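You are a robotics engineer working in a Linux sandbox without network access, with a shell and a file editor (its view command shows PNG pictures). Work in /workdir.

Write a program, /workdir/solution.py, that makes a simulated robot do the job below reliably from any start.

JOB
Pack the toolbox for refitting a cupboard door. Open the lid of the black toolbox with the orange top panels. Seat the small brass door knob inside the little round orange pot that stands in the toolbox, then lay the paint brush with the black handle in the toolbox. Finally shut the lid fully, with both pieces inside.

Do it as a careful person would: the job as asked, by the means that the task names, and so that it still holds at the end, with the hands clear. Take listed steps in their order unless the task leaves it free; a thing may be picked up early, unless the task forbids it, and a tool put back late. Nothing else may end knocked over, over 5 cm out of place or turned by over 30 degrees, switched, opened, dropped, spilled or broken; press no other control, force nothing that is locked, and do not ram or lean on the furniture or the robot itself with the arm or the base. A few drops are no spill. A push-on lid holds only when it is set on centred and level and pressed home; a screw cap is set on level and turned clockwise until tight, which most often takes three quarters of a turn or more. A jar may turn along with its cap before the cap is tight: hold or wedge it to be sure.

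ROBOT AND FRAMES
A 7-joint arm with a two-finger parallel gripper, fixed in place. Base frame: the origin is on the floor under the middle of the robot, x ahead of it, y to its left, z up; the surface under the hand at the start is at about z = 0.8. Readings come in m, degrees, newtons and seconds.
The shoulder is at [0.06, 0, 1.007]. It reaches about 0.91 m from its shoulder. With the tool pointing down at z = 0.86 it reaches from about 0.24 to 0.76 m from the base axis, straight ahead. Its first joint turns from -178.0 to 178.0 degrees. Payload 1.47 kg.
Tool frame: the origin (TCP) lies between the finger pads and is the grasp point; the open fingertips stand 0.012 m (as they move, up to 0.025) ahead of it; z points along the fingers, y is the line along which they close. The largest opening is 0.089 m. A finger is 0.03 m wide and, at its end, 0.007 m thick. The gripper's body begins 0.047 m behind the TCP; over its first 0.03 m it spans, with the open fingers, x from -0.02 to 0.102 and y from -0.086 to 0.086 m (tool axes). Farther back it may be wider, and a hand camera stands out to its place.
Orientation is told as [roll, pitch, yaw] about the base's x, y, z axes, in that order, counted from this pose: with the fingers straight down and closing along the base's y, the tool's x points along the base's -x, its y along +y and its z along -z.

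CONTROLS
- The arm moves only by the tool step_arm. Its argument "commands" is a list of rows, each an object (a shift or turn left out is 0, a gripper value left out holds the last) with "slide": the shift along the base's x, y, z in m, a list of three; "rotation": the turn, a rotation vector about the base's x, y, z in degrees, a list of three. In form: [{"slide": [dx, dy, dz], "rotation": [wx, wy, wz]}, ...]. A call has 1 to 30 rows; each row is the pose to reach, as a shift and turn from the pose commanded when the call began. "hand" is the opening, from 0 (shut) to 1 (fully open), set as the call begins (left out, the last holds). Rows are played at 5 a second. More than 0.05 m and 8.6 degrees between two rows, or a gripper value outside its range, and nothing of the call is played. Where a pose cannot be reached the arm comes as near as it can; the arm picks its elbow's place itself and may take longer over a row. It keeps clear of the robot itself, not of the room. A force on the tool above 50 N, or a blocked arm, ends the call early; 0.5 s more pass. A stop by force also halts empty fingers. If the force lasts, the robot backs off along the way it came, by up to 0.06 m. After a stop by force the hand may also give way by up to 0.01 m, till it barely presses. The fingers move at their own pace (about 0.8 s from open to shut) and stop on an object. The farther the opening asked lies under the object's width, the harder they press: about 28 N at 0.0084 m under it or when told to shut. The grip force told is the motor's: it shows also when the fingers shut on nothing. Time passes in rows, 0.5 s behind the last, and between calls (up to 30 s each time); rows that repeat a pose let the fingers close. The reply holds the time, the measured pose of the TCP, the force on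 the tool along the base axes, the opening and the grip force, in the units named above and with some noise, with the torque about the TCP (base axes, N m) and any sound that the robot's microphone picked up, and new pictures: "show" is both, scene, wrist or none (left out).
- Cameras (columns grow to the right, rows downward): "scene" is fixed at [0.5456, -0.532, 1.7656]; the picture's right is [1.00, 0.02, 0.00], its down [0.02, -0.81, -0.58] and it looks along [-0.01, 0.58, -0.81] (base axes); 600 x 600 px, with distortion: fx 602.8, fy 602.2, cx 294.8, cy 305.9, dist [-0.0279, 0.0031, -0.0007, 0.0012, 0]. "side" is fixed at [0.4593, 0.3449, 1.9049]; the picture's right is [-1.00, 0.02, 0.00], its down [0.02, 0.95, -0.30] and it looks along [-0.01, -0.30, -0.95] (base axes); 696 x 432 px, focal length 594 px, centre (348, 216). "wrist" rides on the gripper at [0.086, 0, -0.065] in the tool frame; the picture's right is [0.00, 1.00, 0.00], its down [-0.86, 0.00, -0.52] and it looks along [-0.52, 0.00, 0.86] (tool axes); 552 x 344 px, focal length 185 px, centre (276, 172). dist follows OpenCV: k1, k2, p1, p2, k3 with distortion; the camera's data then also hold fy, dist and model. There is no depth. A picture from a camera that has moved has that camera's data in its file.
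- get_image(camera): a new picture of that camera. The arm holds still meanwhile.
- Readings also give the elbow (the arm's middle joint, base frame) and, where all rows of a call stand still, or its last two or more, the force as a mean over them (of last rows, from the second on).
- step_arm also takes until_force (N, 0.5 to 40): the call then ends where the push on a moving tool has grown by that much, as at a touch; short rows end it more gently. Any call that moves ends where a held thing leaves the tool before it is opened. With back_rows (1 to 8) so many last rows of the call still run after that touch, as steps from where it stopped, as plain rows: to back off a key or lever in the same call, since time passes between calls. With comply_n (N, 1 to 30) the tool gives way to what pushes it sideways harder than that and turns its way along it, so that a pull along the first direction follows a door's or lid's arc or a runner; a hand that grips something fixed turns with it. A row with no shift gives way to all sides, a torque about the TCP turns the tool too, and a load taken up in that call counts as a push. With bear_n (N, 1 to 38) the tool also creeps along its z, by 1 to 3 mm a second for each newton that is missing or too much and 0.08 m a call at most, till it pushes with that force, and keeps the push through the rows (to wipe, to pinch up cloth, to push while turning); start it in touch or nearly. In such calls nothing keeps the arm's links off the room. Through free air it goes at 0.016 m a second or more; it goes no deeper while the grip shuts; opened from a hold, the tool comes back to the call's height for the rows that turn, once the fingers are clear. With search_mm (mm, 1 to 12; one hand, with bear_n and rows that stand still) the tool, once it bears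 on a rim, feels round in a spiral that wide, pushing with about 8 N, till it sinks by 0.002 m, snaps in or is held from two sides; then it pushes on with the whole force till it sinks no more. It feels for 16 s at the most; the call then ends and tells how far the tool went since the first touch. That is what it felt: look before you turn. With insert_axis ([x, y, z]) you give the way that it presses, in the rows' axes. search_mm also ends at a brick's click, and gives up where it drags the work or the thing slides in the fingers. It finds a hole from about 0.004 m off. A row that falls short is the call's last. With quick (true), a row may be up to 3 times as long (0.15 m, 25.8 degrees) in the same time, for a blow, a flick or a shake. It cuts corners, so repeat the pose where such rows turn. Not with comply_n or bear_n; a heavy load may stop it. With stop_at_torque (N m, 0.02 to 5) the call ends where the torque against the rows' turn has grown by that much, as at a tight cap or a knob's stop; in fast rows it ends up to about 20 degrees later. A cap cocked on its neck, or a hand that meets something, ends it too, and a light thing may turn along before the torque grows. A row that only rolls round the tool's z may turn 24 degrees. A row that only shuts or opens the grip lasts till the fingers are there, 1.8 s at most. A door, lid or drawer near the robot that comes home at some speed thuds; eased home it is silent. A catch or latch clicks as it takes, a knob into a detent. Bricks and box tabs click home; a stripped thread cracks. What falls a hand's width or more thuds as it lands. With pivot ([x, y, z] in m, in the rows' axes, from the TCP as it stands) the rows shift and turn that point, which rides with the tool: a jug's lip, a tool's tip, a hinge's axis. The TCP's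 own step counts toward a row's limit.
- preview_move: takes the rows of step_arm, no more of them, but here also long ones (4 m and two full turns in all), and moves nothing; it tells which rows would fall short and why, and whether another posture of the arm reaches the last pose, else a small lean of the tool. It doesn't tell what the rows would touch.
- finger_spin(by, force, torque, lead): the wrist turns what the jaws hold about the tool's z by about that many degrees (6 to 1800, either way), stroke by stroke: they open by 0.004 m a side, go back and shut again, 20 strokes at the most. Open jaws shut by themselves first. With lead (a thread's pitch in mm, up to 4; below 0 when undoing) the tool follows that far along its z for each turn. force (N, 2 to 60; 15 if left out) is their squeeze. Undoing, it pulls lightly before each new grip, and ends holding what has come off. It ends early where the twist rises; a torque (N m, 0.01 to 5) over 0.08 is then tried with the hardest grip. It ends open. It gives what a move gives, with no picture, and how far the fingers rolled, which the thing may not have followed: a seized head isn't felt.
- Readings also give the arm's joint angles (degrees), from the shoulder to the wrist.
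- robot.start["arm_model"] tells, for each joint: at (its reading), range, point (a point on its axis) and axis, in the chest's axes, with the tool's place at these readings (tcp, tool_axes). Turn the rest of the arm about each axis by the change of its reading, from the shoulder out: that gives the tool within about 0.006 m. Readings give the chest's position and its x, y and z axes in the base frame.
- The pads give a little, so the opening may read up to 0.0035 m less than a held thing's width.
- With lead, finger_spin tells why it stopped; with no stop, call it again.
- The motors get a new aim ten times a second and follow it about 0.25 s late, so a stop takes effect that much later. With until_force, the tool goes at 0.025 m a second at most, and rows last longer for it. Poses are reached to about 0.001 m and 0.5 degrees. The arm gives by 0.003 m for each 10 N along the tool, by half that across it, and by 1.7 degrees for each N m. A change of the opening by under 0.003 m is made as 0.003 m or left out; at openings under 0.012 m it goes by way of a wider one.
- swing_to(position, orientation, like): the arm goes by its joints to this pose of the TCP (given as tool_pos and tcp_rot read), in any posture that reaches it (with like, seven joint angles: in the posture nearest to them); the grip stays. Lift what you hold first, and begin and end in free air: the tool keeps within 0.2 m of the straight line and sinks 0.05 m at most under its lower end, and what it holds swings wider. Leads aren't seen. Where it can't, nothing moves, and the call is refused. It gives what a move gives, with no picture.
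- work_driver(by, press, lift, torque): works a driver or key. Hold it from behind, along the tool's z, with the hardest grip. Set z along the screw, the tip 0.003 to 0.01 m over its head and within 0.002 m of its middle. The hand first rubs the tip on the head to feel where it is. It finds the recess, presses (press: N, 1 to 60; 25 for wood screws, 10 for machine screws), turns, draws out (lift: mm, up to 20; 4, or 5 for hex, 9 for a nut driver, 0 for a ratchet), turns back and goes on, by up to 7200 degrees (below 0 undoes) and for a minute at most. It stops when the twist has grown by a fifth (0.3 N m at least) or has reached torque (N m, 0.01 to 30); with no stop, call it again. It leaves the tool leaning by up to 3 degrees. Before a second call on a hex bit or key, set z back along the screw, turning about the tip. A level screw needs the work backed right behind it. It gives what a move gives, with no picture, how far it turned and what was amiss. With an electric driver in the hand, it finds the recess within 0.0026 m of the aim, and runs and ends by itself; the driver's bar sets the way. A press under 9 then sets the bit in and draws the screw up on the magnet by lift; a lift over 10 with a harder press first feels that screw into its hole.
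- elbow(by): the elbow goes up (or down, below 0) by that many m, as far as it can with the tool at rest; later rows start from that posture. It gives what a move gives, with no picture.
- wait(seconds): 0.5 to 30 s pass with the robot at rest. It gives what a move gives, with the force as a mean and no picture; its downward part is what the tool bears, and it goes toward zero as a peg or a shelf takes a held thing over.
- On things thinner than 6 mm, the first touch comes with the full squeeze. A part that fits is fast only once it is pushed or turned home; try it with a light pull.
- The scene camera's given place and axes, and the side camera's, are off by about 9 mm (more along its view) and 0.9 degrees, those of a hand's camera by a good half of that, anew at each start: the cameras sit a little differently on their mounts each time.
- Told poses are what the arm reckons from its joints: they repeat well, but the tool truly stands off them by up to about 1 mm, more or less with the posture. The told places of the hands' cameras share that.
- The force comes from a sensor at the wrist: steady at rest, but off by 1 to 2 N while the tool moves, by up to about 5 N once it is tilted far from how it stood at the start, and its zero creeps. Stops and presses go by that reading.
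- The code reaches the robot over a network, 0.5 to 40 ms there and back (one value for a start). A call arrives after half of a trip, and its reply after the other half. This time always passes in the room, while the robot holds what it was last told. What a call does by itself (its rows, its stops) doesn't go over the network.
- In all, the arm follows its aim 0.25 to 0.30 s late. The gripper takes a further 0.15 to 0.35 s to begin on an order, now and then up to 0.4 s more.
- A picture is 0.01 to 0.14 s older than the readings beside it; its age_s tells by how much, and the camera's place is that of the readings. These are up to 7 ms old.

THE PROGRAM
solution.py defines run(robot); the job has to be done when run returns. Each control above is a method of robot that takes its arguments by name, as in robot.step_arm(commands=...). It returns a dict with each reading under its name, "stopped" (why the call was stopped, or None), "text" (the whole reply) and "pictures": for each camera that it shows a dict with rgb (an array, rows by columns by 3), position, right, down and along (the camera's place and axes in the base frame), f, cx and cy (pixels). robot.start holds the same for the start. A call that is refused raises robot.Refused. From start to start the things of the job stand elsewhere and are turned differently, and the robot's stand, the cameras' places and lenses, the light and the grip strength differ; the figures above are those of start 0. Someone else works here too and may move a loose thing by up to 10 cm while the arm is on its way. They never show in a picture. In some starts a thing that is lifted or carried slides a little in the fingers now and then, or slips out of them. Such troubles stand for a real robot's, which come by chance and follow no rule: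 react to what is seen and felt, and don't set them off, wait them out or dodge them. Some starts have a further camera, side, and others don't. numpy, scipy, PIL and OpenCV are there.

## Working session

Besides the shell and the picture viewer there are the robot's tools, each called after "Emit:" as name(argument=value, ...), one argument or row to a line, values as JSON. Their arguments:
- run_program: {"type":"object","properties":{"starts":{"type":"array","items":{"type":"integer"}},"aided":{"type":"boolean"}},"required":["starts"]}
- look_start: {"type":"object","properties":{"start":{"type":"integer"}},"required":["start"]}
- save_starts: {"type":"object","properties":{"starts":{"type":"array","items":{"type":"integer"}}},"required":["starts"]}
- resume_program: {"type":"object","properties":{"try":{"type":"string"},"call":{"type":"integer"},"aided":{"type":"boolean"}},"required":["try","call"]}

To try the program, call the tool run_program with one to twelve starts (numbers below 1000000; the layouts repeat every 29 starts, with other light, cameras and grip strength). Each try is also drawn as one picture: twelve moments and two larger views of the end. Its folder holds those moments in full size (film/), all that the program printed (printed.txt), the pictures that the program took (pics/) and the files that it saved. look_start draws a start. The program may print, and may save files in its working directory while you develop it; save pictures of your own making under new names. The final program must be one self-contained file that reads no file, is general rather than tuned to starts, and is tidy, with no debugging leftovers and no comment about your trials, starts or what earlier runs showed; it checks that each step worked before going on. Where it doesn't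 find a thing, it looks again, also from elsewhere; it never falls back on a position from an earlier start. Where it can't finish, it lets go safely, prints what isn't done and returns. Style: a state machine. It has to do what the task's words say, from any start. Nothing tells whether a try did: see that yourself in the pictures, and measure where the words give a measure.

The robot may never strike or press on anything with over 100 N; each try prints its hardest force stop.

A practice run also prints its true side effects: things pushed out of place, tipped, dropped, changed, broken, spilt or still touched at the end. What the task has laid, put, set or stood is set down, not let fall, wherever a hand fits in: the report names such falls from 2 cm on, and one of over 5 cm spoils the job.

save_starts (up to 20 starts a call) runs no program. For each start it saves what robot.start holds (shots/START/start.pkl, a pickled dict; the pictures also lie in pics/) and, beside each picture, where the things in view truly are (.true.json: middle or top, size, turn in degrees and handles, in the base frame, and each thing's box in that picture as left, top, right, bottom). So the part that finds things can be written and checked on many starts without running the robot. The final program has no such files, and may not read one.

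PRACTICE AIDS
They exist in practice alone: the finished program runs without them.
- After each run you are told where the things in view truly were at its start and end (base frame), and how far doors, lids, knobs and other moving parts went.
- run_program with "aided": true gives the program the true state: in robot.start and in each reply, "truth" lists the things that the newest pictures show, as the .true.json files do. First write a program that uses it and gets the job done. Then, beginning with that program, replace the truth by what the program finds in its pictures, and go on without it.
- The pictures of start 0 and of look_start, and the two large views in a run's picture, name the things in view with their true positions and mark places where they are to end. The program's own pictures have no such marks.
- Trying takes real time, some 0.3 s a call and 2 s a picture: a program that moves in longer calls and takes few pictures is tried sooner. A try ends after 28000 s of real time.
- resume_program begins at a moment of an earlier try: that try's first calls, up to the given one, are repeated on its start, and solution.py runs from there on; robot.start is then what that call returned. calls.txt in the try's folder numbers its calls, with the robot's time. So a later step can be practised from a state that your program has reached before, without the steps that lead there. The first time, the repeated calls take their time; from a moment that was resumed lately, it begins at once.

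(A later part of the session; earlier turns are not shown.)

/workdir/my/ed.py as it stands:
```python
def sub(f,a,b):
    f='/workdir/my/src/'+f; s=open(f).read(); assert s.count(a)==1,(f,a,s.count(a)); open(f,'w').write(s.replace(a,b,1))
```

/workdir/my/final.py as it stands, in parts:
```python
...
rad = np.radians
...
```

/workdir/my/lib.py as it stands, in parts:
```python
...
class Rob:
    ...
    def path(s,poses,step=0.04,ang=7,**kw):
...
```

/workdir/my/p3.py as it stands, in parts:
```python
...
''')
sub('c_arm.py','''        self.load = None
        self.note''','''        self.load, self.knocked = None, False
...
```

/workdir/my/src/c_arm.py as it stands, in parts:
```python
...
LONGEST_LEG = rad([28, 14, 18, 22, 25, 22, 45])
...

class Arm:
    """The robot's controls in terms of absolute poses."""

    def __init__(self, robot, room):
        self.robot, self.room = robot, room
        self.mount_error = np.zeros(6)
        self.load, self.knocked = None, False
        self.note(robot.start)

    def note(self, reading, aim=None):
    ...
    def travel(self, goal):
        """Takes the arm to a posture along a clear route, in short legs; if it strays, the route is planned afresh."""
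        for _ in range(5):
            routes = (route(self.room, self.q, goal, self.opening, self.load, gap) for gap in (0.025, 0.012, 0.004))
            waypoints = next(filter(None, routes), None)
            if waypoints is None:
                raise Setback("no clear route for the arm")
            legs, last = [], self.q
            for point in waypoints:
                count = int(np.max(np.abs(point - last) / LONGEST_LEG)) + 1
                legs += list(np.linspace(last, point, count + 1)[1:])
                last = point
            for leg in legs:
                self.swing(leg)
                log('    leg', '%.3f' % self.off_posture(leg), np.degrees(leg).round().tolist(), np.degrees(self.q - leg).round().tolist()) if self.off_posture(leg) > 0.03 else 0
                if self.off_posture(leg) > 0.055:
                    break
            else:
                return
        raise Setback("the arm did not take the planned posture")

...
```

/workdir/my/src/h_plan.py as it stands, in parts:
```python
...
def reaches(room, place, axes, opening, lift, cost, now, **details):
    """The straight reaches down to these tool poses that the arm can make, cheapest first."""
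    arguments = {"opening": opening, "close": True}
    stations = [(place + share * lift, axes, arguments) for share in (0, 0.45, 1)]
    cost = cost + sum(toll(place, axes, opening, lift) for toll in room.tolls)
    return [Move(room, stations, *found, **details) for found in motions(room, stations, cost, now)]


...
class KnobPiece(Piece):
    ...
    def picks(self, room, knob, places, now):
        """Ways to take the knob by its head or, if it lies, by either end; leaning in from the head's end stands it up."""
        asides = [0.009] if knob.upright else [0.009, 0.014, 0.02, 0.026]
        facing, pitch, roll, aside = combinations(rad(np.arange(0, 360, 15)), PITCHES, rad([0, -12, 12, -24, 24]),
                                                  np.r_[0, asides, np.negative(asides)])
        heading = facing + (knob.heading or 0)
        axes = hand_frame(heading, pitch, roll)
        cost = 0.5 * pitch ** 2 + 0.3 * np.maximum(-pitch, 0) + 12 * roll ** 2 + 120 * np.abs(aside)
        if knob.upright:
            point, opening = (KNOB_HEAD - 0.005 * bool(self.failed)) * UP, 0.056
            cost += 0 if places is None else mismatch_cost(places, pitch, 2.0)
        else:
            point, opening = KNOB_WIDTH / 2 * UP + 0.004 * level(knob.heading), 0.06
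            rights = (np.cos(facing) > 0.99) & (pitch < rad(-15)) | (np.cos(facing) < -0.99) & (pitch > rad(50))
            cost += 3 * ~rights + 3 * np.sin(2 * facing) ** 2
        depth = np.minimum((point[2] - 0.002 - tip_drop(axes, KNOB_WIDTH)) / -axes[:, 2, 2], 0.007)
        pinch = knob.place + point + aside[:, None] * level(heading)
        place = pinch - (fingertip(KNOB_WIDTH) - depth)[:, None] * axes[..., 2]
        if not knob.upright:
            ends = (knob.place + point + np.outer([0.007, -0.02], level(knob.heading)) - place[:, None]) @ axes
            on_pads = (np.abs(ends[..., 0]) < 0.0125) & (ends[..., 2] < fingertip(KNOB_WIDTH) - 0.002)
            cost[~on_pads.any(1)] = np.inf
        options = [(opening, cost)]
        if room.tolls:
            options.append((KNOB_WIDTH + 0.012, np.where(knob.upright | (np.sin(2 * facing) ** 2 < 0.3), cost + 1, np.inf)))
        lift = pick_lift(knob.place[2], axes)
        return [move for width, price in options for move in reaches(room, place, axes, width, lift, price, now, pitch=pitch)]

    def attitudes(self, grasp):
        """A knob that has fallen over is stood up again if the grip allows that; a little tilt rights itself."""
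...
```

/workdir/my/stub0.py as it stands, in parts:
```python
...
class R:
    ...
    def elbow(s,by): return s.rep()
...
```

```bash
cd /workdir/my; cat src/a_head.py; cat src/e_room.py; cat mkfinal.sh mk.sh
```

```text
"""Packs the toolbox: lid open, brass knob into the orange pot, black brush into the box, lid shut."""
import copy
from collections import Counter

import cv2
import numpy as np
from scipy import ndimage, sparse
from scipy.optimize import least_squares
from scipy.sparse.csgraph import dijkstra
from scipy.spatial.transform import Rotation

BENCH = 0.8
UP = np.array([0.0, 0.0, 1.0])
FULL_OPENING = 0.089
RING = 24
rad = np.radians


class Setback(Exception):
    """A step did not work out; the state machine decides what to try next."""


class Stuck(Exception):
    """The arm cannot go on without dragging something along."""


# ---------------------------------------------------------------- geometry

def unit(v):
    v = np.asarray(v, float)
    return v / np.maximum(np.linalg.norm(v, axis=-1, keepdims=True), 1e-12)


def level(angle):
    """Horizontal unit vectors with the given headings."""
    return np.stack([np.cos(angle), np.sin(angle), np.zeros_like(angle)], -1)


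def turn(axis, angle):
    """Rotation matrices about the given axes; broadcasts."""
    vector = np.asarray(axis, float) * np.asarray(angle, float)[..., None]
    return Rotation.from_rotvec(vector.reshape(-1, 3)).as_matrix().reshape(vector.shape + (3,))


def turn_between(target, source):
    """Rotation vectors that take the source frames to the target frames."""
    m = target @ np.swapaxes(source, -1, -2)
    v = 0.5 * np.stack([m[..., 2, 1] - m[..., 1, 2], m[..., 0, 2] - m[..., 2, 0], m[..., 1, 0] - m[..., 0, 1]], -1)
    sine = np.linalg.norm(v, axis=-1, keepdims=True)
    cosine = (np.trace(m, axis1=-2, axis2=-1)[..., None] - 1) / 2
    return v * np.arctan2(sine, cosine) / np.maximum(sine, 1e-9)


def turn_about_up(target, source):
    m = target @ source.T
    return np.arctan2(m[1, 0] - m[0, 1], m[0, 0] + m[1, 1])


def hand_frame(heading, pitch=0.0, roll=0.0):
    """Tool axes with the camera towards heading; pitch leans the fingers that way, roll across it."""
    heading, pitch, roll = np.broadcast_arrays(heading, pitch, roll)
    return turn(UP, heading) @ turn([1, 0, 0], roll) @ turn([0, -1, 0], pitch) @ np.diag([1.0, -1.0, -1.0])


def apply(frames, vectors):
    return (frames @ np.asarray(vectors, float)[..., None])[..., 0]


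def place_points(poses, points):
    """Points of a thing's own frame, for each of its poses (x, y, yaw)."""
    return np.swapaxes(turn(UP, poses[:, 2]) @ points.T, 1, 2) + (poses * [1, 1, 0])[:, None]


def wrap(angle):
    return (angle + np.pi) % (2 * np.pi) - np.pi


def combinations(*values):
    return [v.ravel() for v in np.meshgrid(*values, indexing="ij")]


def rings(*profile):
    """Points on a solid of revolution about z, given as (radius, height) pairs."""
    return np.vstack([r * level(2 * np.pi * np.arange(RING) / RING) + z * UP for r, z in profile])


def block_distance(*excess):
    """Signed distance to a block, from how far a point lies outside it along each axis."""
    outside = np.sqrt(sum(np.maximum(e, 0) ** 2 for e in excess))
    return outside + np.minimum(np.maximum.reduce(excess), 0)


def segment_distance(points, a, b):
    offset, along = points - a[:, None], (b - a)[:, None]
    t = np.clip((offset * along).sum(-1) / (along * along).sum(-1), 0, 1)
    return np.linalg.norm(offset - t[..., None] * along, axis=-1)


# ---------------------------------------------------------------- the arm's model

SHOULDER = np.array([0.06, 0.0, 1.007])
POLE = np.array([-0.11, 0.17])
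JOINT_LOW = rad([-172, -113, -172, 30, -172, -92, -172])
JOINT_HIGH = rad([172, 115, 172, 172, 172, 170, 172])
JOINT_OFFSETS = np.array([[0, 0, 0], [0, 0, 0], [0, 0, .293], [.0525, 0, 0], [-.0775, 0, .3425], [0, 0, 0],
                          [-.076, 0, .097]])
FLANGE_TO_TCP, WRIST_TO_TCP = 0.1498, 0.2468
LINK_BALLS = {
    1: [(0, .06, .07, .058), (0, .02, .13, .055), (0, 0, .19, .052)],
    2: [(0, 0, -.06, .052), (.0525, 0, 0, .054)],
    3: [(0, -.07, 0, .054), (-.04, -.07, .045, .052), (-.0775, -.045, .085, .052), (-.0775, 0, .1, .05),
        (-.0775, 0, .15, .048), (-.0775, 0, .19, .046)],
    4: [(0, -.01, -.125, .04), (0, -.04, -.09, .034), (0, -.055, -.05, .036), (0, -.045, 0, .048)],
    5: [(0, 0, 0, .048), (0, .035, 0, .05), (-.04, .01, 0, .048), (-.076, 0, 0, .046), (-.035, .015, .035, .046),
        (-.076, 0, .05, .042), (-.076, 0, .09, .042)]}
ARM_BALLS = sum(map(len, LINK_BALLS.values()))
PALM_BALLS = [(.004, .027, -.07, .027), (.004, -.027, -.07, .027), (.004, 0, -.07, .027), (0, .016, -.115, .037),
              (0, -.016, -.115, .037), (-.038, 0, -.1, .025), (.087, 0, -.082, .028), (.055, 0, -.11, .016),
              (0, 0, -.165, .04)]
CAMERA_PLACE = np.array([0.086, 0.0, -0.065])
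CAMERA_LEAN = rad(31)


def fingertip(opening):
    """How far the fingertips stand ahead of the TCP."""
    return -0.030 + np.sqrt(0.055 ** 2 - (opening / 2 - 0.009) ** 2)


def knuckle(opening):
    return opening / 2 + 0.051 - 0.16 * max(opening - 0.04, 0), fingertip(opening) - 0.068 - 0.2 * max(opening - 0.04, 0)


def hand_balls(opening, load=None):
    """Balls (x, y, z, radius) in the tool frame that fill the palm, the finger links, the pads and the load."""
    tip, half = fingertip(opening), opening / 2
    out, back = knuckle(opening)
    balls = list(PALM_BALLS)
    for side in (1, -1):
        balls += [(0, side * (out - .008), back - .004, .009), (0, side * (half + .012), tip - .046, .014)]
    for side, x in zip(*combinations([1, -1], [1, -1])):
        balls += [(x * .012, side * (half + .0035), tip - .004, .004), (x * .009, side * (half + .0065), tip - .02, .007)]
    return np.array(balls) if load is None else np.vstack([balls, load])


def forward(q):
    """Joint origins, link frames, TCP and tool axes for joint angles q of shape (..., 7)."""
    q = np.asarray(q, float)
    frame = np.broadcast_to(np.eye(3), q.shape[:-1] + (3, 3))
    place = np.broadcast_to(SHOULDER, q.shape[:-1] + (3,))
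    places, frames = [], []
    for i, offset in enumerate(JOINT_OFFSETS):
        x, y, z = frame[..., 0], frame[..., 1], frame[..., 2]
        place = place + offset[0] * x + offset[2] * z
        c, s = np.cos(q[..., i, None]), np.sin(q[..., i, None])
        frame = np.stack([c * x - s * z, y, c * z + s * x] if i % 2 else [c * x + s * y, c * y - s * x, z], -1)
        places.append(place)
        frames.append(frame)
    return places, frames, place + FLANGE_TO_TCP * frame[..., 2], frame * [-1, -1, 1]


def inverse(q, place, axes, steps, keep_swivel=False):
    """Least joint motion from q to a tool pose, as the robot makes it; also tells where the pose is met."""
    for step in range(steps + 1):
        places, frames, tcp, tool = forward(q)
        error = np.concatenate([place - tcp, 0.3 * turn_between(axes, tool)], -1)
        if step == steps:
            break
        joint_axes = np.stack([f[..., 1 if i % 2 else 2] for i, f in enumerate(frames)], -2)
        rows = np.concatenate([np.cross(joint_axes, tcp[..., None, :] - np.stack(places, -2)), 0.3 * joint_axes], -1)
        if keep_swivel:
            rows[..., 2, :] = 0
        gram = np.swapaxes(rows, -1, -2) @ rows + 3e-5 * np.eye(6)
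        change = (rows @ np.linalg.solve(gram, error[..., None]))[..., 0]
        q = q + change * np.minimum(1, 0.5 / np.maximum(np.abs(change).max(-1, keepdims=True), 1e-9))
        q[..., 3] = np.maximum(q[..., 3], rad(26))
    return q, np.linalg.norm(error, axis=-1) < 1e-3


def within_limits(q):
    return ((q > JOINT_LOW) & (q < JOINT_HIGH)).all(-1)


def postures(place, axes, swivels=(0, 40, -40)):
    """Elbow-up joint solutions for tool poses; returns the pose each belongs to, and the solutions."""
    index, flip, swivel = combinations(np.arange(len(place)), [1, -1], rad(swivels))
    along = axes[index, :, 2]
    flange = place[index] - WRIST_TO_TCP * along - SHOULDER
    inward = unit(0.15 * UP - flange * [1, 1, 0] - 0.5 * flange * UP)
    wrist = flange + 0.076 * flip[:, None] * unit(inward - along * (inward * along).sum(-1, keepdims=True))
    near = np.linalg.norm(wrist, axis=1) < 0.67
    index, flip, swivel, wrist = index[near], flip[near], swivel[near], wrist[near]
    span, upper, fore = np.clip(np.linalg.norm(wrist, axis=1), 0.1, 0.64), 0.2977, 0.3512
    q = np.zeros((len(index), 7))
    q[:, 3] = np.arccos((span ** 2 - upper ** 2 - fore ** 2) / (2 * upper * fore)) + rad(22.9)
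    q[:, 1] = (np.arctan2(np.hypot(wrist[:, 0], wrist[:, 1]), wrist[:, 2]) - rad(10.2)
               - np.arccos(np.clip((span ** 2 + upper ** 2 - fore ** 2) / (2 * span * upper), -1, 1)))
    q[:, 2] = swivel
    reached = forward(q)[0][4] - SHOULDER
    q[:, 0] = np.arctan2(wrist[:, 1], wrist[:, 0]) - np.arctan2(reached[:, 1], reached[:, 0])
    m = np.swapaxes(forward(q)[1][3], -1, -2) @ (axes[index] * [-1, -1, 1])
    q[:, 4] = np.arctan2(flip * m[:, 1, 2], flip * m[:, 0, 2])
    q[:, 5] = flip * np.arccos(np.clip(m[:, 2, 2], -1, 1))
    q[:, 6] = np.arctan2(flip * m[:, 2, 1], -flip * m[:, 2, 0])
    q, met = inverse(q, place[index], axes[index], 9, keep_swivel=True)
    q = wrap(q)
    good = met & within_limits(q)
    return index[good], q[good]


def ball_centres(q, tool_balls):
    places, frames, tcp, tool = forward(q)
    parts = [(places[i], frames[i], np.array(balls)) for i, balls in LINK_BALLS.items()] + [(tcp, tool, tool_balls)]
    centres = [p[:, None] + np.swapaxes(f @ b[:, :3].T, 1, 2) for p, f, b in parts]
    return np.concatenate(centres, 1).astype("f4"), np.concatenate([b[:, 3] for _, _, b in parts]).astype("f4")


def own_room(centres, radii):
    """Least gap between the arm and itself, its stand and the camera pole."""
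    x, y, z = np.moveaxis(centres, -1, 0)
    gap = (np.hypot(x - POLE[0], y - POLE[1]) - 0.05 - radii).min(1)
    outer = slice(15, ARM_BALLS + len(PALM_BALLS) + 4)
    column = np.sqrt((x - SHOULDER[0]) ** 2 + y ** 2 + np.maximum(z - SHOULDER[2], 0) ** 2) - 0.08 - radii
    gap = np.minimum(gap, column[:, 15:].min(1))
    for a, b, part in ((0, 3, outer), (8, 11, slice(ARM_BALLS, None))):
        distance = segment_distance(centres[:, part], centres[:, a], centres[:, b]) - 0.068 - radii[part]
        gap = np.minimum(gap, distance.min(1))
    return gap


# ---------------------------------------------------------------- mapping the things on the bench

def texture(view):
    """Fine detail of a picture at even contrast, with a fourth channel that counts it as seen."""
    red, green, blue = np.moveaxis(np.log(view.rgb + 25), -1, 0)
    channels = np.dstack([(red + green + blue) / 3, 2 * (red - blue), 2 * (green - red)])
    detail = cv2.GaussianBlur(channels, (0, 0), 0.9) - cv2.GaussianBlur(channels, (0, 0), 2.5)
    detail /= np.sqrt(cv2.GaussianBlur((detail ** 2).sum(-1), (0, 0), 3) + 0.015 ** 2)[..., None]
    return np.dstack([detail, np.ones_like(red)]) * cv2.erode(view.visible, np.ones((5, 5), "u1"))[..., None]


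def agreement(views, levels):
    """Plane sweep: how well the views agree on the detail in each grid cell, at each height."""
    textures, step, colour = [texture(view) for view in views], CELL / 2, np.array([[1.0, 1, 1, 0]])
    size, scores = (2 * GRID.shape[1], 2 * GRID.shape[0]), []
    for z in levels:
        total, squares = np.zeros(size[::-1] + (4,), "f4"), np.zeros(size[::-1], "f4")
        for view, detail in zip(views, textures):
            lens = np.array([[view.focal, 0, view.middle[0]], [0, view.focal, view.middle[1]], [0, 0, 1]])
            corner = GRID[0, 0] + [-step / 2, -step / 2, z - BENCH] - view.place
            warp = lens @ view.axes.T @ np.column_stack([[step, 0, 0], [0, step, 0], corner])
            flat = cv2.warpPerspective(detail, warp, size, flags=cv2.WARP_INVERSE_MAP | cv2.INTER_LINEAR)
            total += flat
            squares += cv2.transform(flat * flat, colour)
        pairs = cv2.GaussianBlur(total[..., 3] * (total[..., 3] - 1) + 4, (0, 0), 1.5)
        score = cv2.GaussianBlur(cv2.transform(total * total, colour) - squares, (0, 0), 1.5) / pairs
        scores.append(cv2.resize(score, None, fx=0.5, fy=0.5, interpolation=cv2.INTER_AREA))
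    return np.array(scores)


def ramp(values, low, high):
    return np.clip((values - low) / (high - low), 0, 1)


def tones(rgb, grey):
    """Brightness, warmth and hue (0 red, 1 yellow) of colours, measured against the lid's dark grey."""
    red, green, blue = np.moveaxis(np.nan_to_num(rgb) / grey, -1, 0)
    total = red + green + blue
    return total / 3, (red - blue) / (total + 0.7), (green - blue) / np.maximum(red - blue, 0.02)


def disc(radius, step):
    return (np.linalg.norm(patch(0, np.ceil(radius / step) * step, step), axis=-1) <= radius).astype("f4")


def disc_contrast(image, radius, rim, step):
    """Mean of an image over a disc about each pixel, and its mean over the ring around that."""
    outer = disc(radius + rim, step)
    inner = disc(radius, step)
    inner = np.pad(inner, (len(outer) - len(inner)) // 2)
    return [cv2.filter2D(image.astype("f4"), -1, k / k.sum()) for k in (inner, outer - inner)]


def past_the_box(views, box):
    corners = box.to_base(np.column_stack(combinations([-.218, .218], [-.118, .118], [BENCH, RIM + 0.045])))
    return [view.without(corners) for view in views]


def into_the_box(views, box):
    mouth = box.to_base(np.column_stack(combinations(np.linspace(-0.2, 0.2, 21), np.linspace(-0.1, 0.1, 11), [RIM])))
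    return [view.masked(mouth, True) for view in views]


def past_the_robot(views):
    column = SHOULDER + rings((0.11, -0.3), (0.11, 0.1))
    stand = np.column_stack(combinations([-0.16, 0.18], [-0.15, 0.24], [0.3, 0.75]))
    return [view.without(column).without(stand) for view in views]


def whole_boards(tall):
    """A tall dark board shows only in patches: joins these, and squares off and enlarges the long ones."""
    tall = ndimage.binary_closing(tall, disc(0.09, CELL)).astype("u1")
    for outline in cv2.findContours(tall, cv2.RETR_EXTERNAL, cv2.CHAIN_APPROX_SIMPLE)[0]:
        middle, size, angle = cv2.minAreaRect(outline)
        if max(size) * CELL > 0.15:
            size = size + np.where(np.equal(size, max(size)), 0.16, 0.05) / CELL
            cv2.fillConvexPoly(tall, np.rint(cv2.boxPoints((middle, tuple(size), angle))).astype("i4"), 1)
    return tall


def map_heights(views, box, knob, grey):
    """Heights of the things around the toolbox, from the plane sweep and from the dark mouths of open tubs."""
    levels = np.arange(BENCH - 3 * CELL, TALLEST + 3 * CELL, CELL)
    scores = agreement(past_the_robot(views), levels)
    peaks = (scores > 0.15) & (scores > 0.8 * scores.max(0))
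    labels, count = ndimage.label(peaks)
    mass = ndimage.sum(scores - 0.15, labels, np.arange(count + 1))
    found = (peaks & (mass[labels] > 2.0)).any(0) & (scores.argmax(0) < len(levels) - 2)
    heights = np.where(found, levels[scores.argmax(0)], BENCH).clip(BENCH)
    tops = GRID + (heights - BENCH)[..., None] * UP
    heights[sum(view.sample(tops)[1].astype(int) for view in past_the_box(views, box)) < 2] = BENCH
    from_knob = np.ones_like(heights) if knob is None else distance_map(knob.place)
    heights[from_knob < 0.028] = BENCH
    labels, _ = ndimage.label(ndimage.binary_dilation(heights > LOW_THINGS))
    speck = np.bincount(labels.ravel())[labels] < np.where(from_knob < 0.07, 90, 28)
    heights[speck & (heights > LOW_THINGS)] = BENCH
    heights = np.maximum(heights, BENCH + 0.2 * whole_boards(heights > BENCH + 0.17))

    brightness = tones(mosaic(views, GRID + 0.085 * UP), grey)[0]
    inside, around = disc_contrast((brightness > 0.05) & (brightness < 0.4), 0.07, 0.03, CELL)
    score = inside - around
    if score.max() > 0.5:
        heights[distance_map(GRID.reshape(-1, 3)[score.argmax()]) < 0.08] = BENCH + 0.088
    heights[(box.footprint_distance(GRID) < 0.012) | (GRID_RADIUS < 0.15)] = BENCH
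    seen = sum(view.sample(GRID + 0.1 * UP)[1].astype(int) for view in views)
    return np.where((seen < 2) & (GRID_RADIUS > 0.24), TALLEST, heights)


class Bench:
    """Plan of the bench top: how far each grid cell lies inside its edge, where it is bare, and where things lie."""

    def __init__(self, views, box, things, heights, grey):
        views, from_box = past_the_box(views, box), box.footprint_distance(GRID)
        from_things = distance_map(np.vstack([box.centre] + [thing.points() for thing in things]))
        dark, seen = 0, 0
        for view in views:
            colours, visible = view.sample(GRID)
            brightness, warm, _ = tones(colours, grey)
            dark = dark + (visible & (brightness < 1.8) & (np.abs(warm) < 0.03))
            seen = seen + visible
        flat = heights < BENCH + 0.02
        self.bare = (seen >= 2) & (dark > 0.6 * seen) & flat
        labels, _ = ndimage.label(ndimage.binary_opening(self.bare & (dark > 0.75 * seen), disc(0.02, CELL)))
        beside = labels[(np.minimum(from_box, from_things) < 0.08) & (GRID_RADIUS > 0.25) & (labels > 0)]
        top = np.isin(labels, beside) & (GRID_RADIUS > 0.25) | (from_box < -0.08) | (from_things < 0.02)
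        area = np.zeros(top.shape, "u1")
        cv2.fillConvexPoly(area, cv2.convexHull(np.argwhere(top)[:, ::-1].astype("i4")), 1)
        self.depth = ndimage.distance_transform_edt(area) * CELL

        brightness, warm, _ = tones(mosaic(views, GRID + 0.004 * UP), grey)
        white = (brightness > 2) & (warm - 0.02 * brightness < np.where(self.depth > 0.024, -0.01, -0.04))
        self.cords = (brightness < 0.7 * ndimage.median_filter(brightness, 7)) & (from_box > 0.03)
        paper = ndimage.binary_opening(white, np.ones((2, 2)))
        coloured = (warm > 0.07) & ndimage.binary_dilation(area, disc(0.016, CELL))
        tall = ndimage.binary_fill_holes(ndimage.binary_closing(heights > LOW_THINGS))
        stand = (GRID_RADIUS < 0.14) | (np.linalg.norm(GRID[..., :2] - POLE, axis=-1) < 0.06)
        self.busy = (paper | coloured | ndimage.binary_opening(tall, np.ones((4, 4))) | stand) & (from_box > 0)

    def clearance(self, things):
        """Distance of each grid cell from whatever stands or lies on the bench, the toolbox aside."""
        return distance_map(np.vstack([SHOULDER] + [thing.points() for thing in things]), self.busy) - CELL / 2
#!/bin/sh
cd /workdir/my; cat src/[a-w]_*.py | grep -vE '^\s*log\(' > final.py; python -m py_compile final.py && cp final.py /workdir/solution.py
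#!/bin/sh
cd /workdir/my; cat src/[a-w]_*.py > sol.py; cat sol.py src/x_dev.py > /workdir/solution.py; python -m py_compile /workdir/solution.py
```

```bash
cd /workdir/my; sed -n 80,190p src/h_plan.py
```

```text
        length = np.linalg.norm(step * SLIDE_STEP * SLIDE_SCALE) * (toll[a] + toll[b]) / 2
        links.append(np.column_stack([length, a, b])[free[b]])
    length, a, b = np.vstack(links).T
    graph = sparse.csr_matrix((length, (a.astype(int), b.astype(int))), shape=(len(index),) * 2)
    cost, parents = dijkstra(graph, directed=False, indices=start, return_predecessors=True)
    return poses, cost + 0.03 * toll, parents


def slide_courses(box, clearance, depth):
    """Yields courses (rows of poses) that take the box to where it is easier to work at, the most promising first."""
    poses, cost, parents = slide_tree(box, clearance, depth)
    cost, tried = cost + 0.02 * awkwardness(poses), box.pose()
    for _ in range(30):
        cost[np.linalg.norm((poses - tried) * SLIDE_SCALE, axis=1) < 0.03] = np.inf
        chain = [cost.argmin()]
        if np.isinf(cost[chain[0]]):
            return
        while parents[chain[-1]] >= 0:
            chain.append(parents[chain[-1]])
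        course, tried = poses[chain[::-1]], poses[chain[0]]
        course[1:-1] = (course[:-2] + 2 * course[1:-1] + course[2:]) / 4
        yield course


def with_twist(course):
    """The toolbox along a course as the hand has to aim it: turned ahead, since it lags behind."""
    ahead = course + np.outer(np.sign(np.gradient(course[:, 2]).round(2)), [0, 0, TWIST])
    return [Toolbox(*pose) for pose in (course[0], *ahead[1:], course[-1])]


def plan_drag(room, course, now):
    """Ways to lead the shut box along a course, best first: a grip on the handle and the posture before it."""
    grips = np.array(combinations([0.0], [0, np.pi], LEANS, rad([0, -15, 15, -30, 30, -45, 45]), [0.0]))
    cost = grips[2] ** 2 + 2 * grips[3] ** 2
    stations = handle_stations(with_twist(course), grips)
    return [(grips[:, index], track[0]) for index, track, _ in motions(room, stations, cost, now, SWIVELS)]


# ---------------------------------------------------------------- ways to pick and place

PITCHES = rad([-42, -30, -20, -10, 0, 10, 20, 30, 42, 54, 64])


class Move:
    """A planned reach: the tool's pose at the thing, the place above it, and the arm's posture there.

    leeway is how far the hand's pitch may differ from the one that the thing was picked with.
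    """
    leeway = rad(35)

    def __init__(self, room, stations, index, track, cost, **details):
        self.stations = [(place[index, None], axes[index, None], arguments) for place, axes, arguments in stations[::-1]]
        self.place, self.axes = (part[index] for part in stations[0][:2])
        self.above, self.opening = stations[-1][0][index], stations[0][2]["opening"]
        self.room, self.posture, self.cost = room, track[-1], cost
        self.__dict__.update({name: values[index] for name, values in details.items()})

    def resembles(self, other, within=0.02):
        return np.linalg.norm(self.place - other.place) < within and np.trace(self.axes.T @ other.axes) > 2.6


def reaches(room, place, axes, opening, lift, cost, now, **details):
    """The straight reaches down to these tool poses that the arm can make, cheapest first."""
    arguments = {"opening": opening, "close": True}
    stations = [(place + share * lift, axes, arguments) for share in (0, 0.45, 1)]
    cost = cost + sum(toll(place, axes, opening, lift) for toll in room.tolls)
    return [Move(room, stations, *found, **details) for found in motions(room, stations, cost, now)]


def outline_toll(view, mask, heights):
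    """A toll on reaches whose fingers graze what is masked in a view; going right into it is barred."""
    tops = ndimage.grey_dilation(heights, 11) + 0.006

    def toll(place, axes, opening, lift):
        x, side, out, back = combinations([-0.015, 0, 0.015], [1, -1], [0, 0.5, 1], [0, 0.015, 0.03, 0.045])
        y = KNOB_WIDTH / 2 + 0.003 + out * ((opening - KNOB_WIDTH) / 2 + 0.004 + back / 4)
        points = place[:, None] + np.swapaxes(axes @ np.array([x, side * y, fingertip(opening) - back]), 1, 2)
        way_down = [points[:, back == 0] + rise * unit(lift)[..., None, :] for rise in (0.02, 0.04)]
        points = np.concatenate([points, *way_down], 1)
        over = view.sample(points, mask)[0] * (points[..., 2] < tops[cell_of(points)])
        return np.where(over.max(1) > 0.95, np.inf, 10 * over.max(1) + 10 * over.mean(1))

    return toll


def tip_drop(axes, opening):
    """How far the lowest corner of the fingertips lies below their middle."""
    return 0.015 * np.abs(axes[..., 2, 0]) + (opening / 2 + 0.007) * np.abs(axes[..., 2, 1])


def pick_lift(floor, axes):
    return 0.14 * UP if floor > BENCH else 0.09 * unit(1.5 * UP - axes[..., 2])


def mismatch_cost(places, pitch, weight):
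    """Cost of the best of these ways to set a thing down, for each pitch of the hand that it is picked with."""
    costs, pitches, leeways = np.array([(np.inf, 0, 0)] + [(move.cost, move.pitch, move.leeway) for move in places]).T
    change = pitches - pitch[:, None]
    return np.where(np.abs(change) <= leeways, costs + weight * change ** 2, np.inf).min(1)


class Piece:
    """A thing to be handled: where it was last seen, and how far it has got."""

    def __init__(self, parkings):
        self.thing, self.near, self.doubted = None, np.array([0.55, 0.0, BENCH]), np.zeros(3)
        self.stowed = self.abandoned = False
        self.fetches, self.parkings_left = 0, parkings
        self.failed = []

    def untried(self, moves):
```

```bash
cd /workdir/my; cat src/b_world.py
```

```text
# ---------------------------------------------------------------- the toolbox and the room

HALF_LENGTH, HALF_WIDTH = 0.213, 0.113
FLOOR, RIM = BENCH + 0.006, BENCH + 0.115
HINGE = np.array([0.0, 0.114, BENCH + 0.117])
HANDLE = np.array([0.0, -0.144, 0.058])
HANDLE_THICKNESS = 0.016
LID_OPEN = rad(105)
SLIDE_SCALE = np.array([1.0, 1.0, 0.24])
PANEL_INNER, PANEL_OUTER, PANEL_HALF, PANEL_TOP, RIB_TOP, RIB_PITCH = 0.0809, 0.1895, 0.0746, 0.038, 0.0416, 0.04


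class Toolbox:
    """Pose of the toolbox. Its x runs along the handle, its y towards the hinge; the lid's frame starts there."""

    def __init__(self, x, y, yaw, lid=0.0):
        self.centre, self.yaw, self.lid = np.array([x, y, 0.0]), yaw, lid
        self.axes = turn(UP, yaw)

    def pose(self):
        return np.array([self.centre[0], self.centre[1], self.yaw])

    def with_lid(self, lid):
        return Toolbox(*self.pose(), lid)

    def to_base(self, points):
        return self.centre + np.asarray(points, float) @ self.axes.T

    def to_local(self, points):
        return (points - self.centre) @ self.axes

    def lid_axes(self):
        return self.axes @ turn([-1, 0, 0], self.lid)

    def on_lid(self, points):
        return self.to_base(HINGE) + apply(self.lid_axes(), points)

    def footprint_distance(self, points):
        local = np.abs(self.to_local(points))
        return block_distance(local[..., 0] - HALF_LENGTH, local[..., 1] - HALF_WIDTH)

    def distances(self, points):
        """Distances of points to the walls and lid, and to the handle."""
        x, y, z = np.moveaxis(self.to_local(points).astype("f4"), -1, 0)
        x = np.abs(x)
        ring = np.abs(block_distance(x - HALF_LENGTH + 0.007, np.abs(y) - HALF_WIDTH + 0.007)) - 0.007
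        y, height = y - float(HINGE[1]), z - float(HINGE[2])
        c, s = float(np.cos(self.lid)), float(np.sin(self.lid))
        across, above = c * y - s * height + 0.114, s * y + c * height
        slab = block_distance(x - 0.21, np.abs(across) - 0.11, np.abs(above - 0.017) - 0.017)
        panels = block_distance(np.abs(x - 0.135) - 0.055, np.abs(across) - PANEL_HALF, np.abs(above - 0.03) - 0.012)
        handle = block_distance(x - 0.066, np.abs(across + 0.03) - 0.006, np.abs(above - 0.045) - 0.019)
        return np.minimum(block_distance(ring, z - RIM), np.minimum(slab, panels)), handle


CELL = 0.008
GRID_X, GRID_Y = np.meshgrid(np.arange(-0.5, 1.16, CELL), np.arange(-1.1, 1.1, CELL))
GRID = np.stack([GRID_X, GRID_Y, np.full_like(GRID_X, BENCH)], -1)
GRID_RADIUS = np.hypot(GRID_X - SHOULDER[0], GRID_Y)
LEVELS = BENCH + CELL * np.arange(46)
LOW_THINGS, TALLEST = BENCH + 0.028, BENCH + 0.22


def cell_of(points):
    rows = np.clip(np.rint((points[..., 1] - GRID_Y[0, 0]) / CELL), 0, GRID_X.shape[0] - 1)
    columns = np.clip(np.rint((points[..., 0] - GRID_X[0, 0]) / CELL), 0, GRID_X.shape[1] - 1)
    return rows.astype(int), columns.astype(int)


def distance_map(points, busy=False):
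    """Distance of each grid cell from these points and from the busy cells."""
    busy = np.zeros(GRID_X.shape, bool) | busy
    busy[cell_of(points)] = True
    return ndimage.distance_transform_edt(~busy) * CELL


def read_map(image, points):
    cells = (points - GRID[0, 0]) / CELL
    return ndimage.map_coordinates(image, [cells[..., 1], cells[..., 0]], order=1, mode="nearest")


class Room:
    """What the arm must keep clear of: the bench, a height map of the things on it, and the toolbox.

    The pot and the box's contents, of which the pot is the first, are kept in the box's frame.
    doubt is how much farther the arm's links keep from mapped things, once they have met something.
    tolls are functions that put a cost on reaches which come close to something.
    """

    def __init__(self):
        self.box, self.pot, self.contents, self.doubt, self.tolls = None, None, [], 0.0, []
        self.set_heights(np.where(GRID_RADIUS > 0.24, TALLEST, BENCH))

    def set_heights(self, heights):
        self.heights = heights
        solid = (LEVELS <= heights[..., None]) & (heights[..., None] > LOW_THINGS)
        self.field = (ndimage.distance_transform_edt(~solid) * CELL - CELL / 2).astype("f4")

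    def with_box(self, box):
        room = copy.copy(self)
        room.box = box
        return room

    def with_toll(self, toll):
        room = copy.copy(self)
        room.tolls = self.tolls + [toll]
        return room

    def softened(self, points, reach):
        """A copy of the room in which the hand may enter what is mapped within reach of these points, at a cost."""
        def toll(place, axes, opening, lift):
            return -60 * np.minimum(self.hand_gap(place, axes, opening, close=True), 0)

        room = self.with_toll(toll)
        room.set_heights(np.where(distance_map(points) < reach, BENCH, self.heights))
        return room

    def without_pot(self):
        room = copy.copy(self)
        room.contents = self.contents[1:]
        return room

    def contents_distance(self, local):
        """Distances of rows of points, in the box's frame, to the things that lie in the box."""
        distance = np.ones(local.shape[:-1])
        for a, b, radius, top in self.contents:
            distance = np.minimum(distance, block_distance(segment_distance(local, a[None], b[None]) - radius,
                                                           local[..., 2] - top))
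        return distance

    def floor_spare(self, local):
        """How far each row of points, in the box's frame, keeps from the box's walls and contents."""
        walls = np.minimum(0.188 - np.abs(local[..., 0]), 0.096 - np.abs(local[..., 1]))
        return np.minimum(walls, self.contents_distance(local)).min(1)

    def spare(self, centres, radii, arm_balls, box=None, close=False, on_handle=False):
        """Room to spare for rows of balls (the arm's, the hand's, then a load's), beyond a safety margin.

        box: the toolbox as it will then stand, if not as it does now.
        close: for close work, where the hand, whose place is known best, needs less room to spare than the arm.
        on_handle: the fingers may touch the handle.
        """
        palm, fingers, pads = arm_balls, arm_balls + len(PALM_BALLS), arm_balls + len(PALM_BALLS) + 4
        margin, weight = np.zeros(len(radii), "f4"), np.ones(len(radii), "f4")
        margin[:palm], margin[palm:fingers], margin[fingers:pads] = 0.01, 0.003, 0.001
        if close:
            weight[palm:], weight[fingers:], weight[pads:] = 2, 3, 6
        z = centres[..., 2]
        layer = np.clip(np.rint((z - BENCH) / CELL), 0, len(LEVELS) - 1).astype(int)
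        distance = self.field[cell_of(centres) + (layer,)] + np.maximum(z - LEVELS[-1], 0)
        distance[:, :palm] -= self.doubt
        low = fingers if close else len(radii)
        distance[:, :low] = np.minimum(distance[:, :low], z[:, :low] - BENCH - 0.012)
        box = box or self.box
        if box is not None:
            body, handle = box.distances(centres)
            if on_handle:
                handle[:, fingers:] = 1
            else:
                body[:, palm:] = np.minimum(body[:, palm:], self.contents_distance(box.to_local(centres[:, palm:])))
            distance = np.minimum(distance, np.minimum(body, handle))
        return ((distance - radii - margin) * weight).min(1)

    def hand_gap(self, place, axes, opening, load=None, **options):
        balls = hand_balls(opening, load)
        return self.spare(place[:, None] + np.swapaxes(axes @ balls[:, :3].T, 1, 2), balls[:, 3], 0, **options)

    def gap(self, q, opening, load=None, **options):
        """Room to spare for each posture of the arm; load holds the balls of a held thing in the tool frame."""
        centres, radii = ball_centres(q, hand_balls(opening, load))
        return np.minimum(self.spare(centres, radii, ARM_BALLS, **options), own_room(centres, radii))


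# ---------------------------------------------------------------- planning

JOINT_WEIGHTS = np.array([1.0, 1.0, 0.6, 0.8, 0.5, 0.5, 0.25])


def strain(q):
    """Cost of postures near joint limits, or with a straight shoulder, elbow or wrist."""
    slack = np.minimum(q - JOINT_LOW, JOINT_HIGH - q)
    straight = 3 * np.maximum(0.09 - np.abs(q[..., 1]), 0) + 0.5 * np.maximum(0.25 - np.abs(q[..., 5]), 0)
    return 8 * (np.maximum(0.35 - slack, 0) ** 2).sum(-1) + straight


def motions(room, stations, cost, now=None, swivels=(0, 40, -40), enough=0.02, keep=800):
    """Tests several tool paths, and finds the best posture for each one that the arm can follow.

    stations: one (places, axes, gap arguments) for each pose along the paths, the hardest end first.
    Returns a list of (index of the path, postures along it, cost), cheapest first.
    """
    hopeful = np.argsort(cost)[:np.isfinite(cost).sum()]
    for place, axes, arguments in stations:
        if len(hopeful):
            hopeful = hopeful[room.hand_gap(place[hopeful], axes[hopeful], **arguments) > 0]
    place, axes, _ = stations[0]
    stretch = np.linalg.norm(place[hopeful] - WRIST_TO_TCP * axes[hopeful, :, 2] - SHOULDER, axis=1)
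    hopeful = hopeful[stretch < 0.73][:3 * keep]
    if not len(hopeful):
        return []
    index, q = postures(place[hopeful], axes[hopeful], swivels)
    index = hopeful[index]
    least, worst, track = np.full(len(q), enough), np.zeros(len(q)), q[:, None][:, :0]
    for count, (place, axes, arguments) in enumerate(stations):
        if not len(index):
            return []
        q, met = inverse(q, place[index], axes[index], 4 if count else 0)
        least = np.minimum(least, room.gap(q, **arguments))
        worst = np.maximum(worst, strain(q))
        track = np.concatenate([track, q[:, None]], 1)
        total = cost[index] + worst + 1.2 * (1 - least / enough) ** 2 + 0.15 * np.abs(track[:, 0, 2])
        if now is not None:
            total += 0.1 * np.linalg.norm((q - now) * JOINT_WEIGHTS, axis=1)
        order = np.argsort(total)
        order = order[(met & within_limits(q) & (least > 0))[order]][:keep if count else 3 * keep]
        index, q, least, worst, track, total = (a[order] for a in (index, q, least, worst, track, total))
    return [(index[i], track[i], total[i]) for i in np.sort(np.unique(index, return_index=True)[1])]


def can_follow(room, q, stations):
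    """Whether the arm stays clear on its way through the stations of one path, if it starts in this very posture."""
    q = q[None]
    for place, axes, arguments in stations:
        q, met = inverse(q, place, axes, 4)
        if not (met & within_limits(q) & (room.gap(q, **arguments) > -0.003))[0]:
            return False
    return True


def route(room, start, goal, opening, load, wanted):
    """Joint waypoints from start to goal whose straight connections keep the wanted gap, or None."""
    end_gaps = room.gap(np.array([start, goal]), opening, load)

    def length(a, b):
        return np.linalg.norm((a - b) * JOINT_WEIGHTS, axis=-1)

    def spare(q):
        need = np.minimum(end_gaps[0] - 0.002 + 0.05 * length(q, start), end_gaps[1] - 0.002 + 0.05 * length(q, goal))
        return room.gap(q, opening, load) - np.minimum(need, wanted)

    def open_between(a, b):
        a, b = np.broadcast_arrays(a, b)
        free = np.ones(len(a), bool)
        count = int(length(a, b).max(initial=0) / 0.05) + 2
        for fractions in np.array_split(np.random.default_rng(0).permutation(np.linspace(0, 1, count)), 4):
            if free.any() and len(fractions):
                q = a[free, None] + fractions[:, None] * (b - a)[free, None]
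                free[free] = spare(q.reshape(-1, 7)).reshape(len(q), -1).min(1) > 0
        return free

    if open_between(start[None], goal[None])[0]:
        return [goal]
    rng, trees = np.random.default_rng(1), [[[start]], [[goal]]]
    for spread in (0.6, 1.0, 1.6, 1.0, 2.2):
        nodes = start + rng.uniform(-0.2, 1.2, (900, 1)).clip(0, 1) * (goal - start)
        nodes += spread * rng.uniform(0.3, 1, (900, 1)) * (
            rng.normal(size=(900, 7)) * rad([22, 22, 12, 25, 20, 25, 25]) - rad([0, 18, 0, 0, 0, 0, 0]))
        nodes = nodes[within_limits(nodes)]
        nodes = nodes[spare(nodes) > 0.005]
        if not len(nodes):
            continue
        for chains in trees:
            tips = np.array([chain[-1] for chain in chains])
            linked = open_between(tips[:1], nodes)
            parents = np.where(linked, 0, length(nodes[:, None], tips).argmin(1))
            linked[parents > 0] = open_between(tips[parents[parents > 0]], nodes[parents > 0])
            chains += [chains[parent] + [node] for parent, node in zip(parents[linked], nodes[linked])]
        a, b = (np.array([chain[-1] for chain in chains]) for chains in trees)
        nearest = length(a[:, None], b).argmin(1)
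        joined = [np.array(trees[0][i] + trees[1][nearest[i]][::-1]) for i in np.flatnonzero(open_between(a, b[nearest]))]
        if joined:
            path = min(joined, key=lambda points: length(points[1:], points[:-1]).sum())
            return list(path[1:][length(path[1:], path[:-1]) > 0])
    return None
```

```bash
cd /workdir/my; cp -r src src_v8; cat > e82.py <<'E'
from ed import sub
sub('c_arm.py', '''            legs, last = [], self.q
            for point in waypoints:
                count = int(np.max(np.abs(point - last) / LONGEST_LEG)) + 1
                legs += list(np.linspace(last, point, count + 1)[1:])
                last = point
            for leg in legs:
''', '''            for leg in short_legs(self.q, waypoints):
''')
sub('c_arm.py', '''class Arm:
''', '''def short_legs(q, waypoints):
    """Yields postures along a route, so close that the robot does not choose others; closer still with a low elbow."""
    for point in waypoints:
        count = 0
        while count != 1:
            count = int(np.max(np.abs(point - q) / LONGEST_LEG) * (1 if abs(q[1]) < rad(48) else 2.5)) + 1
            q = q + (point - q) / count
            yield q


class Arm:
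''')
E
PYTHONPATH=. python e82.py; ./mkfinal.sh; python lint.py; grep -n "log" final.py; awk 'length>124{print FILENAME": "FNR": "length}' final.py; wc final.py; cat lint.py
```

```text
unused top ['run']
unused attrs set()
unused arg softened {'lift'}
unused arg warm_patch {'outside'}
unused arg recheck {'first'}
unused arg recheck {'box', 'grey'}
lines 2204 longest 126 over 130: []
856:                relief[i] += np.abs(np.diff(np.log(colours.mean((1, 2)) + 10))).sum()
864:    red, green, blue = np.moveaxis(np.log(view.rgb + 25), -1, 0)
1038:    rich = np.maximum(rich, 0.85 * cv2.morphologyEx(rich, cv2.MORPH_CLOSE, disc(0.01, step).astype("u1")))
1092:    change = np.log((colours + 5) / (np.median(wood, 0) + 5))
1130:    return np.log(np.divide(*np.percentile(inside, [97, 25]))) if len(inside) > 50 else 0.0
1144:    colour = np.log((cv2.GaussianBlur(view.rgb, (0, 0), 1) + 8) / (grey + 8))
1168:    red = np.log(colours[..., 0] + 10)[seen & (np.hypot(across, up) < 0.026)]
1284:            change = np.linalg.norm(np.log((a + 10) / (b + 10)), axis=-1)
1310:        a, b = (np.log(cv2.blur(colours, (3, 3))[seen & also_seen].mean(-1) + 15) for colours in (before, after))
final.py: 1591: 126
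  2204  14099 114183 final.py
import ast, sys, builtins, collections
src=open('final.py').read(); t=ast.parse(src)
loads=collections.Counter(n.id for n in ast.walk(t) if isinstance(n,ast.Name) and isinstance(n.ctx,ast.Load))
attrs=collections.Counter(n.attr for n in ast.walk(t) if isinstance(n,ast.Attribute) and isinstance(n.ctx,ast.Load))
top=set()
for n in t.body:
    if isinstance(n,(ast.FunctionDef,ast.ClassDef)): 
        assert n.name not in top, n.name
        top.add(n.name)
    elif isinstance(n,ast.Assign):
        for x in ast.walk(n):
            if isinstance(x,ast.Name) and isinstance(x.ctx,ast.Store): top.add(x.id)
    elif isinstance(n,(ast.Import,ast.ImportFrom)):
        for a in n.names: top.add(a.asname or a.name)
print('unused top', [x for x in top if not loads[x]])
for c in ast.walk(t):
    if isinstance(c,ast.ClassDef):
        for f in c.body:
            if isinstance(f,ast.FunctionDef) and not attrs[f.name] and not f.name.startswith('__'): print('unused method',c.name,f.name)
print('unused attrs',{n.attr for n in ast.walk(t) if isinstance(n,ast.Attribute) and isinstance(n.ctx,ast.Store) and not attrs[n.attr]})
def funcs(node):
    for n in node.body:
        if isinstance(n,ast.FunctionDef): yield n
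        elif isinstance(n,ast.ClassDef): yield from funcs(n)
for f in funcs(t):
    st={n.id for n in ast.walk(f) if isinstance(n,ast.Name) and isinstance(n.ctx,ast.Store)}
    ar={n.arg for n in ast.walk(f) if isinstance(n,ast.arg)}
    st|={n.name for n in ast.walk(f) if isinstance(n,(ast.FunctionDef,ast.ExceptHandler)) and n is not f and n.name}
    ld={n.id for n in ast.walk(f) if isinstance(n,ast.Name) and isinstance(n.ctx,ast.Load)}
    if st-ld-{'_'}: print('unused local',f.name,st-ld-{'_'})
    if ar-ld-{'self'}: print('unused arg',f.name,ar-ld-{'self'})
    und=ld-st-ar-top-set(dir(builtins))
    if und: print('UNDEFINED',f.name,und)
    if (st|ar)&top: print('shadow',f.name,(st|ar)&top)
print('lines',src.count('\n'),'longest',max(map(len,src.split('\n'))), 'over 130:', [i+1 for i,l in enumerate(src.split('\n')) if len(l)>130])
```

```bash
cd /workdir/my; sed -n 1591p final.py; cat > e83.py <<'E'
from ed import sub
sub('h_plan.py', '''        return [move for width, price in options for move in reaches(room, place, axes, width, lift, price, now, pitch=pitch)]
''', '''        return [move for width, price in options
                for move in reaches(room, place, axes, width, lift, price, now, pitch=pitch)]
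''')
E
PYTHONPATH=. python e83.py; ./mkfinal.sh; python lint.py; python - <<'E'
import sys; sys.path.insert(0,'/workdir/my')
import final as F, numpy as np
q=np.radians([0,30,0,90,0,90,0]); w=[np.radians([57,66,-35,60,-56,123,22]), np.radians([0,10,0,90,0,90,0])]
print(np.degrees(np.array(list(F.short_legs(q,w)))).round())
print(list(F.short_legs(q,[q])))
E
```

```text
        return [move for width, price in options for move in reaches(room, place, axes, width, lift, price, now, pitch=pitch)]
unused top ['run']
unused attrs set()
unused arg softened {'lift'}
unused arg warm_patch {'outside'}
unused arg recheck {'first'}
unused arg recheck {'grey', 'box'}
lines 2205 longest 124 over 130: []
[[ 19.  42. -12.  80. -19. 101.   7.]
 [ 38.  54. -23.  70. -37. 112.  15.]
 [ 44.  58. -27.  67. -44. 116.  17.]
 [ 51.  62. -31.  63. -50. 119.  20.]
 [ 57.  66. -35.  60. -56. 123.  22.]
 [ 52.  61. -32.  63. -51. 120.  20.]
 [ 47.  56. -29.  65. -46. 117.  18.]
 [ 41.  51. -25.  68. -41. 114.  16.]
 [ 36.  46. -22.  71. -36. 111.  14.]
 [ 24.  34. -15.  77. -24. 104.   9.]
 [ 12.  22.  -7.  84. -12.  97.   5.]
 [  0.  10.   0.  90.   0.  90.   0.]]
[array([0.        , 0.52359878, 0.        , 1.57079633, 0.        ,
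       1.57079633, 0.        ])]
```

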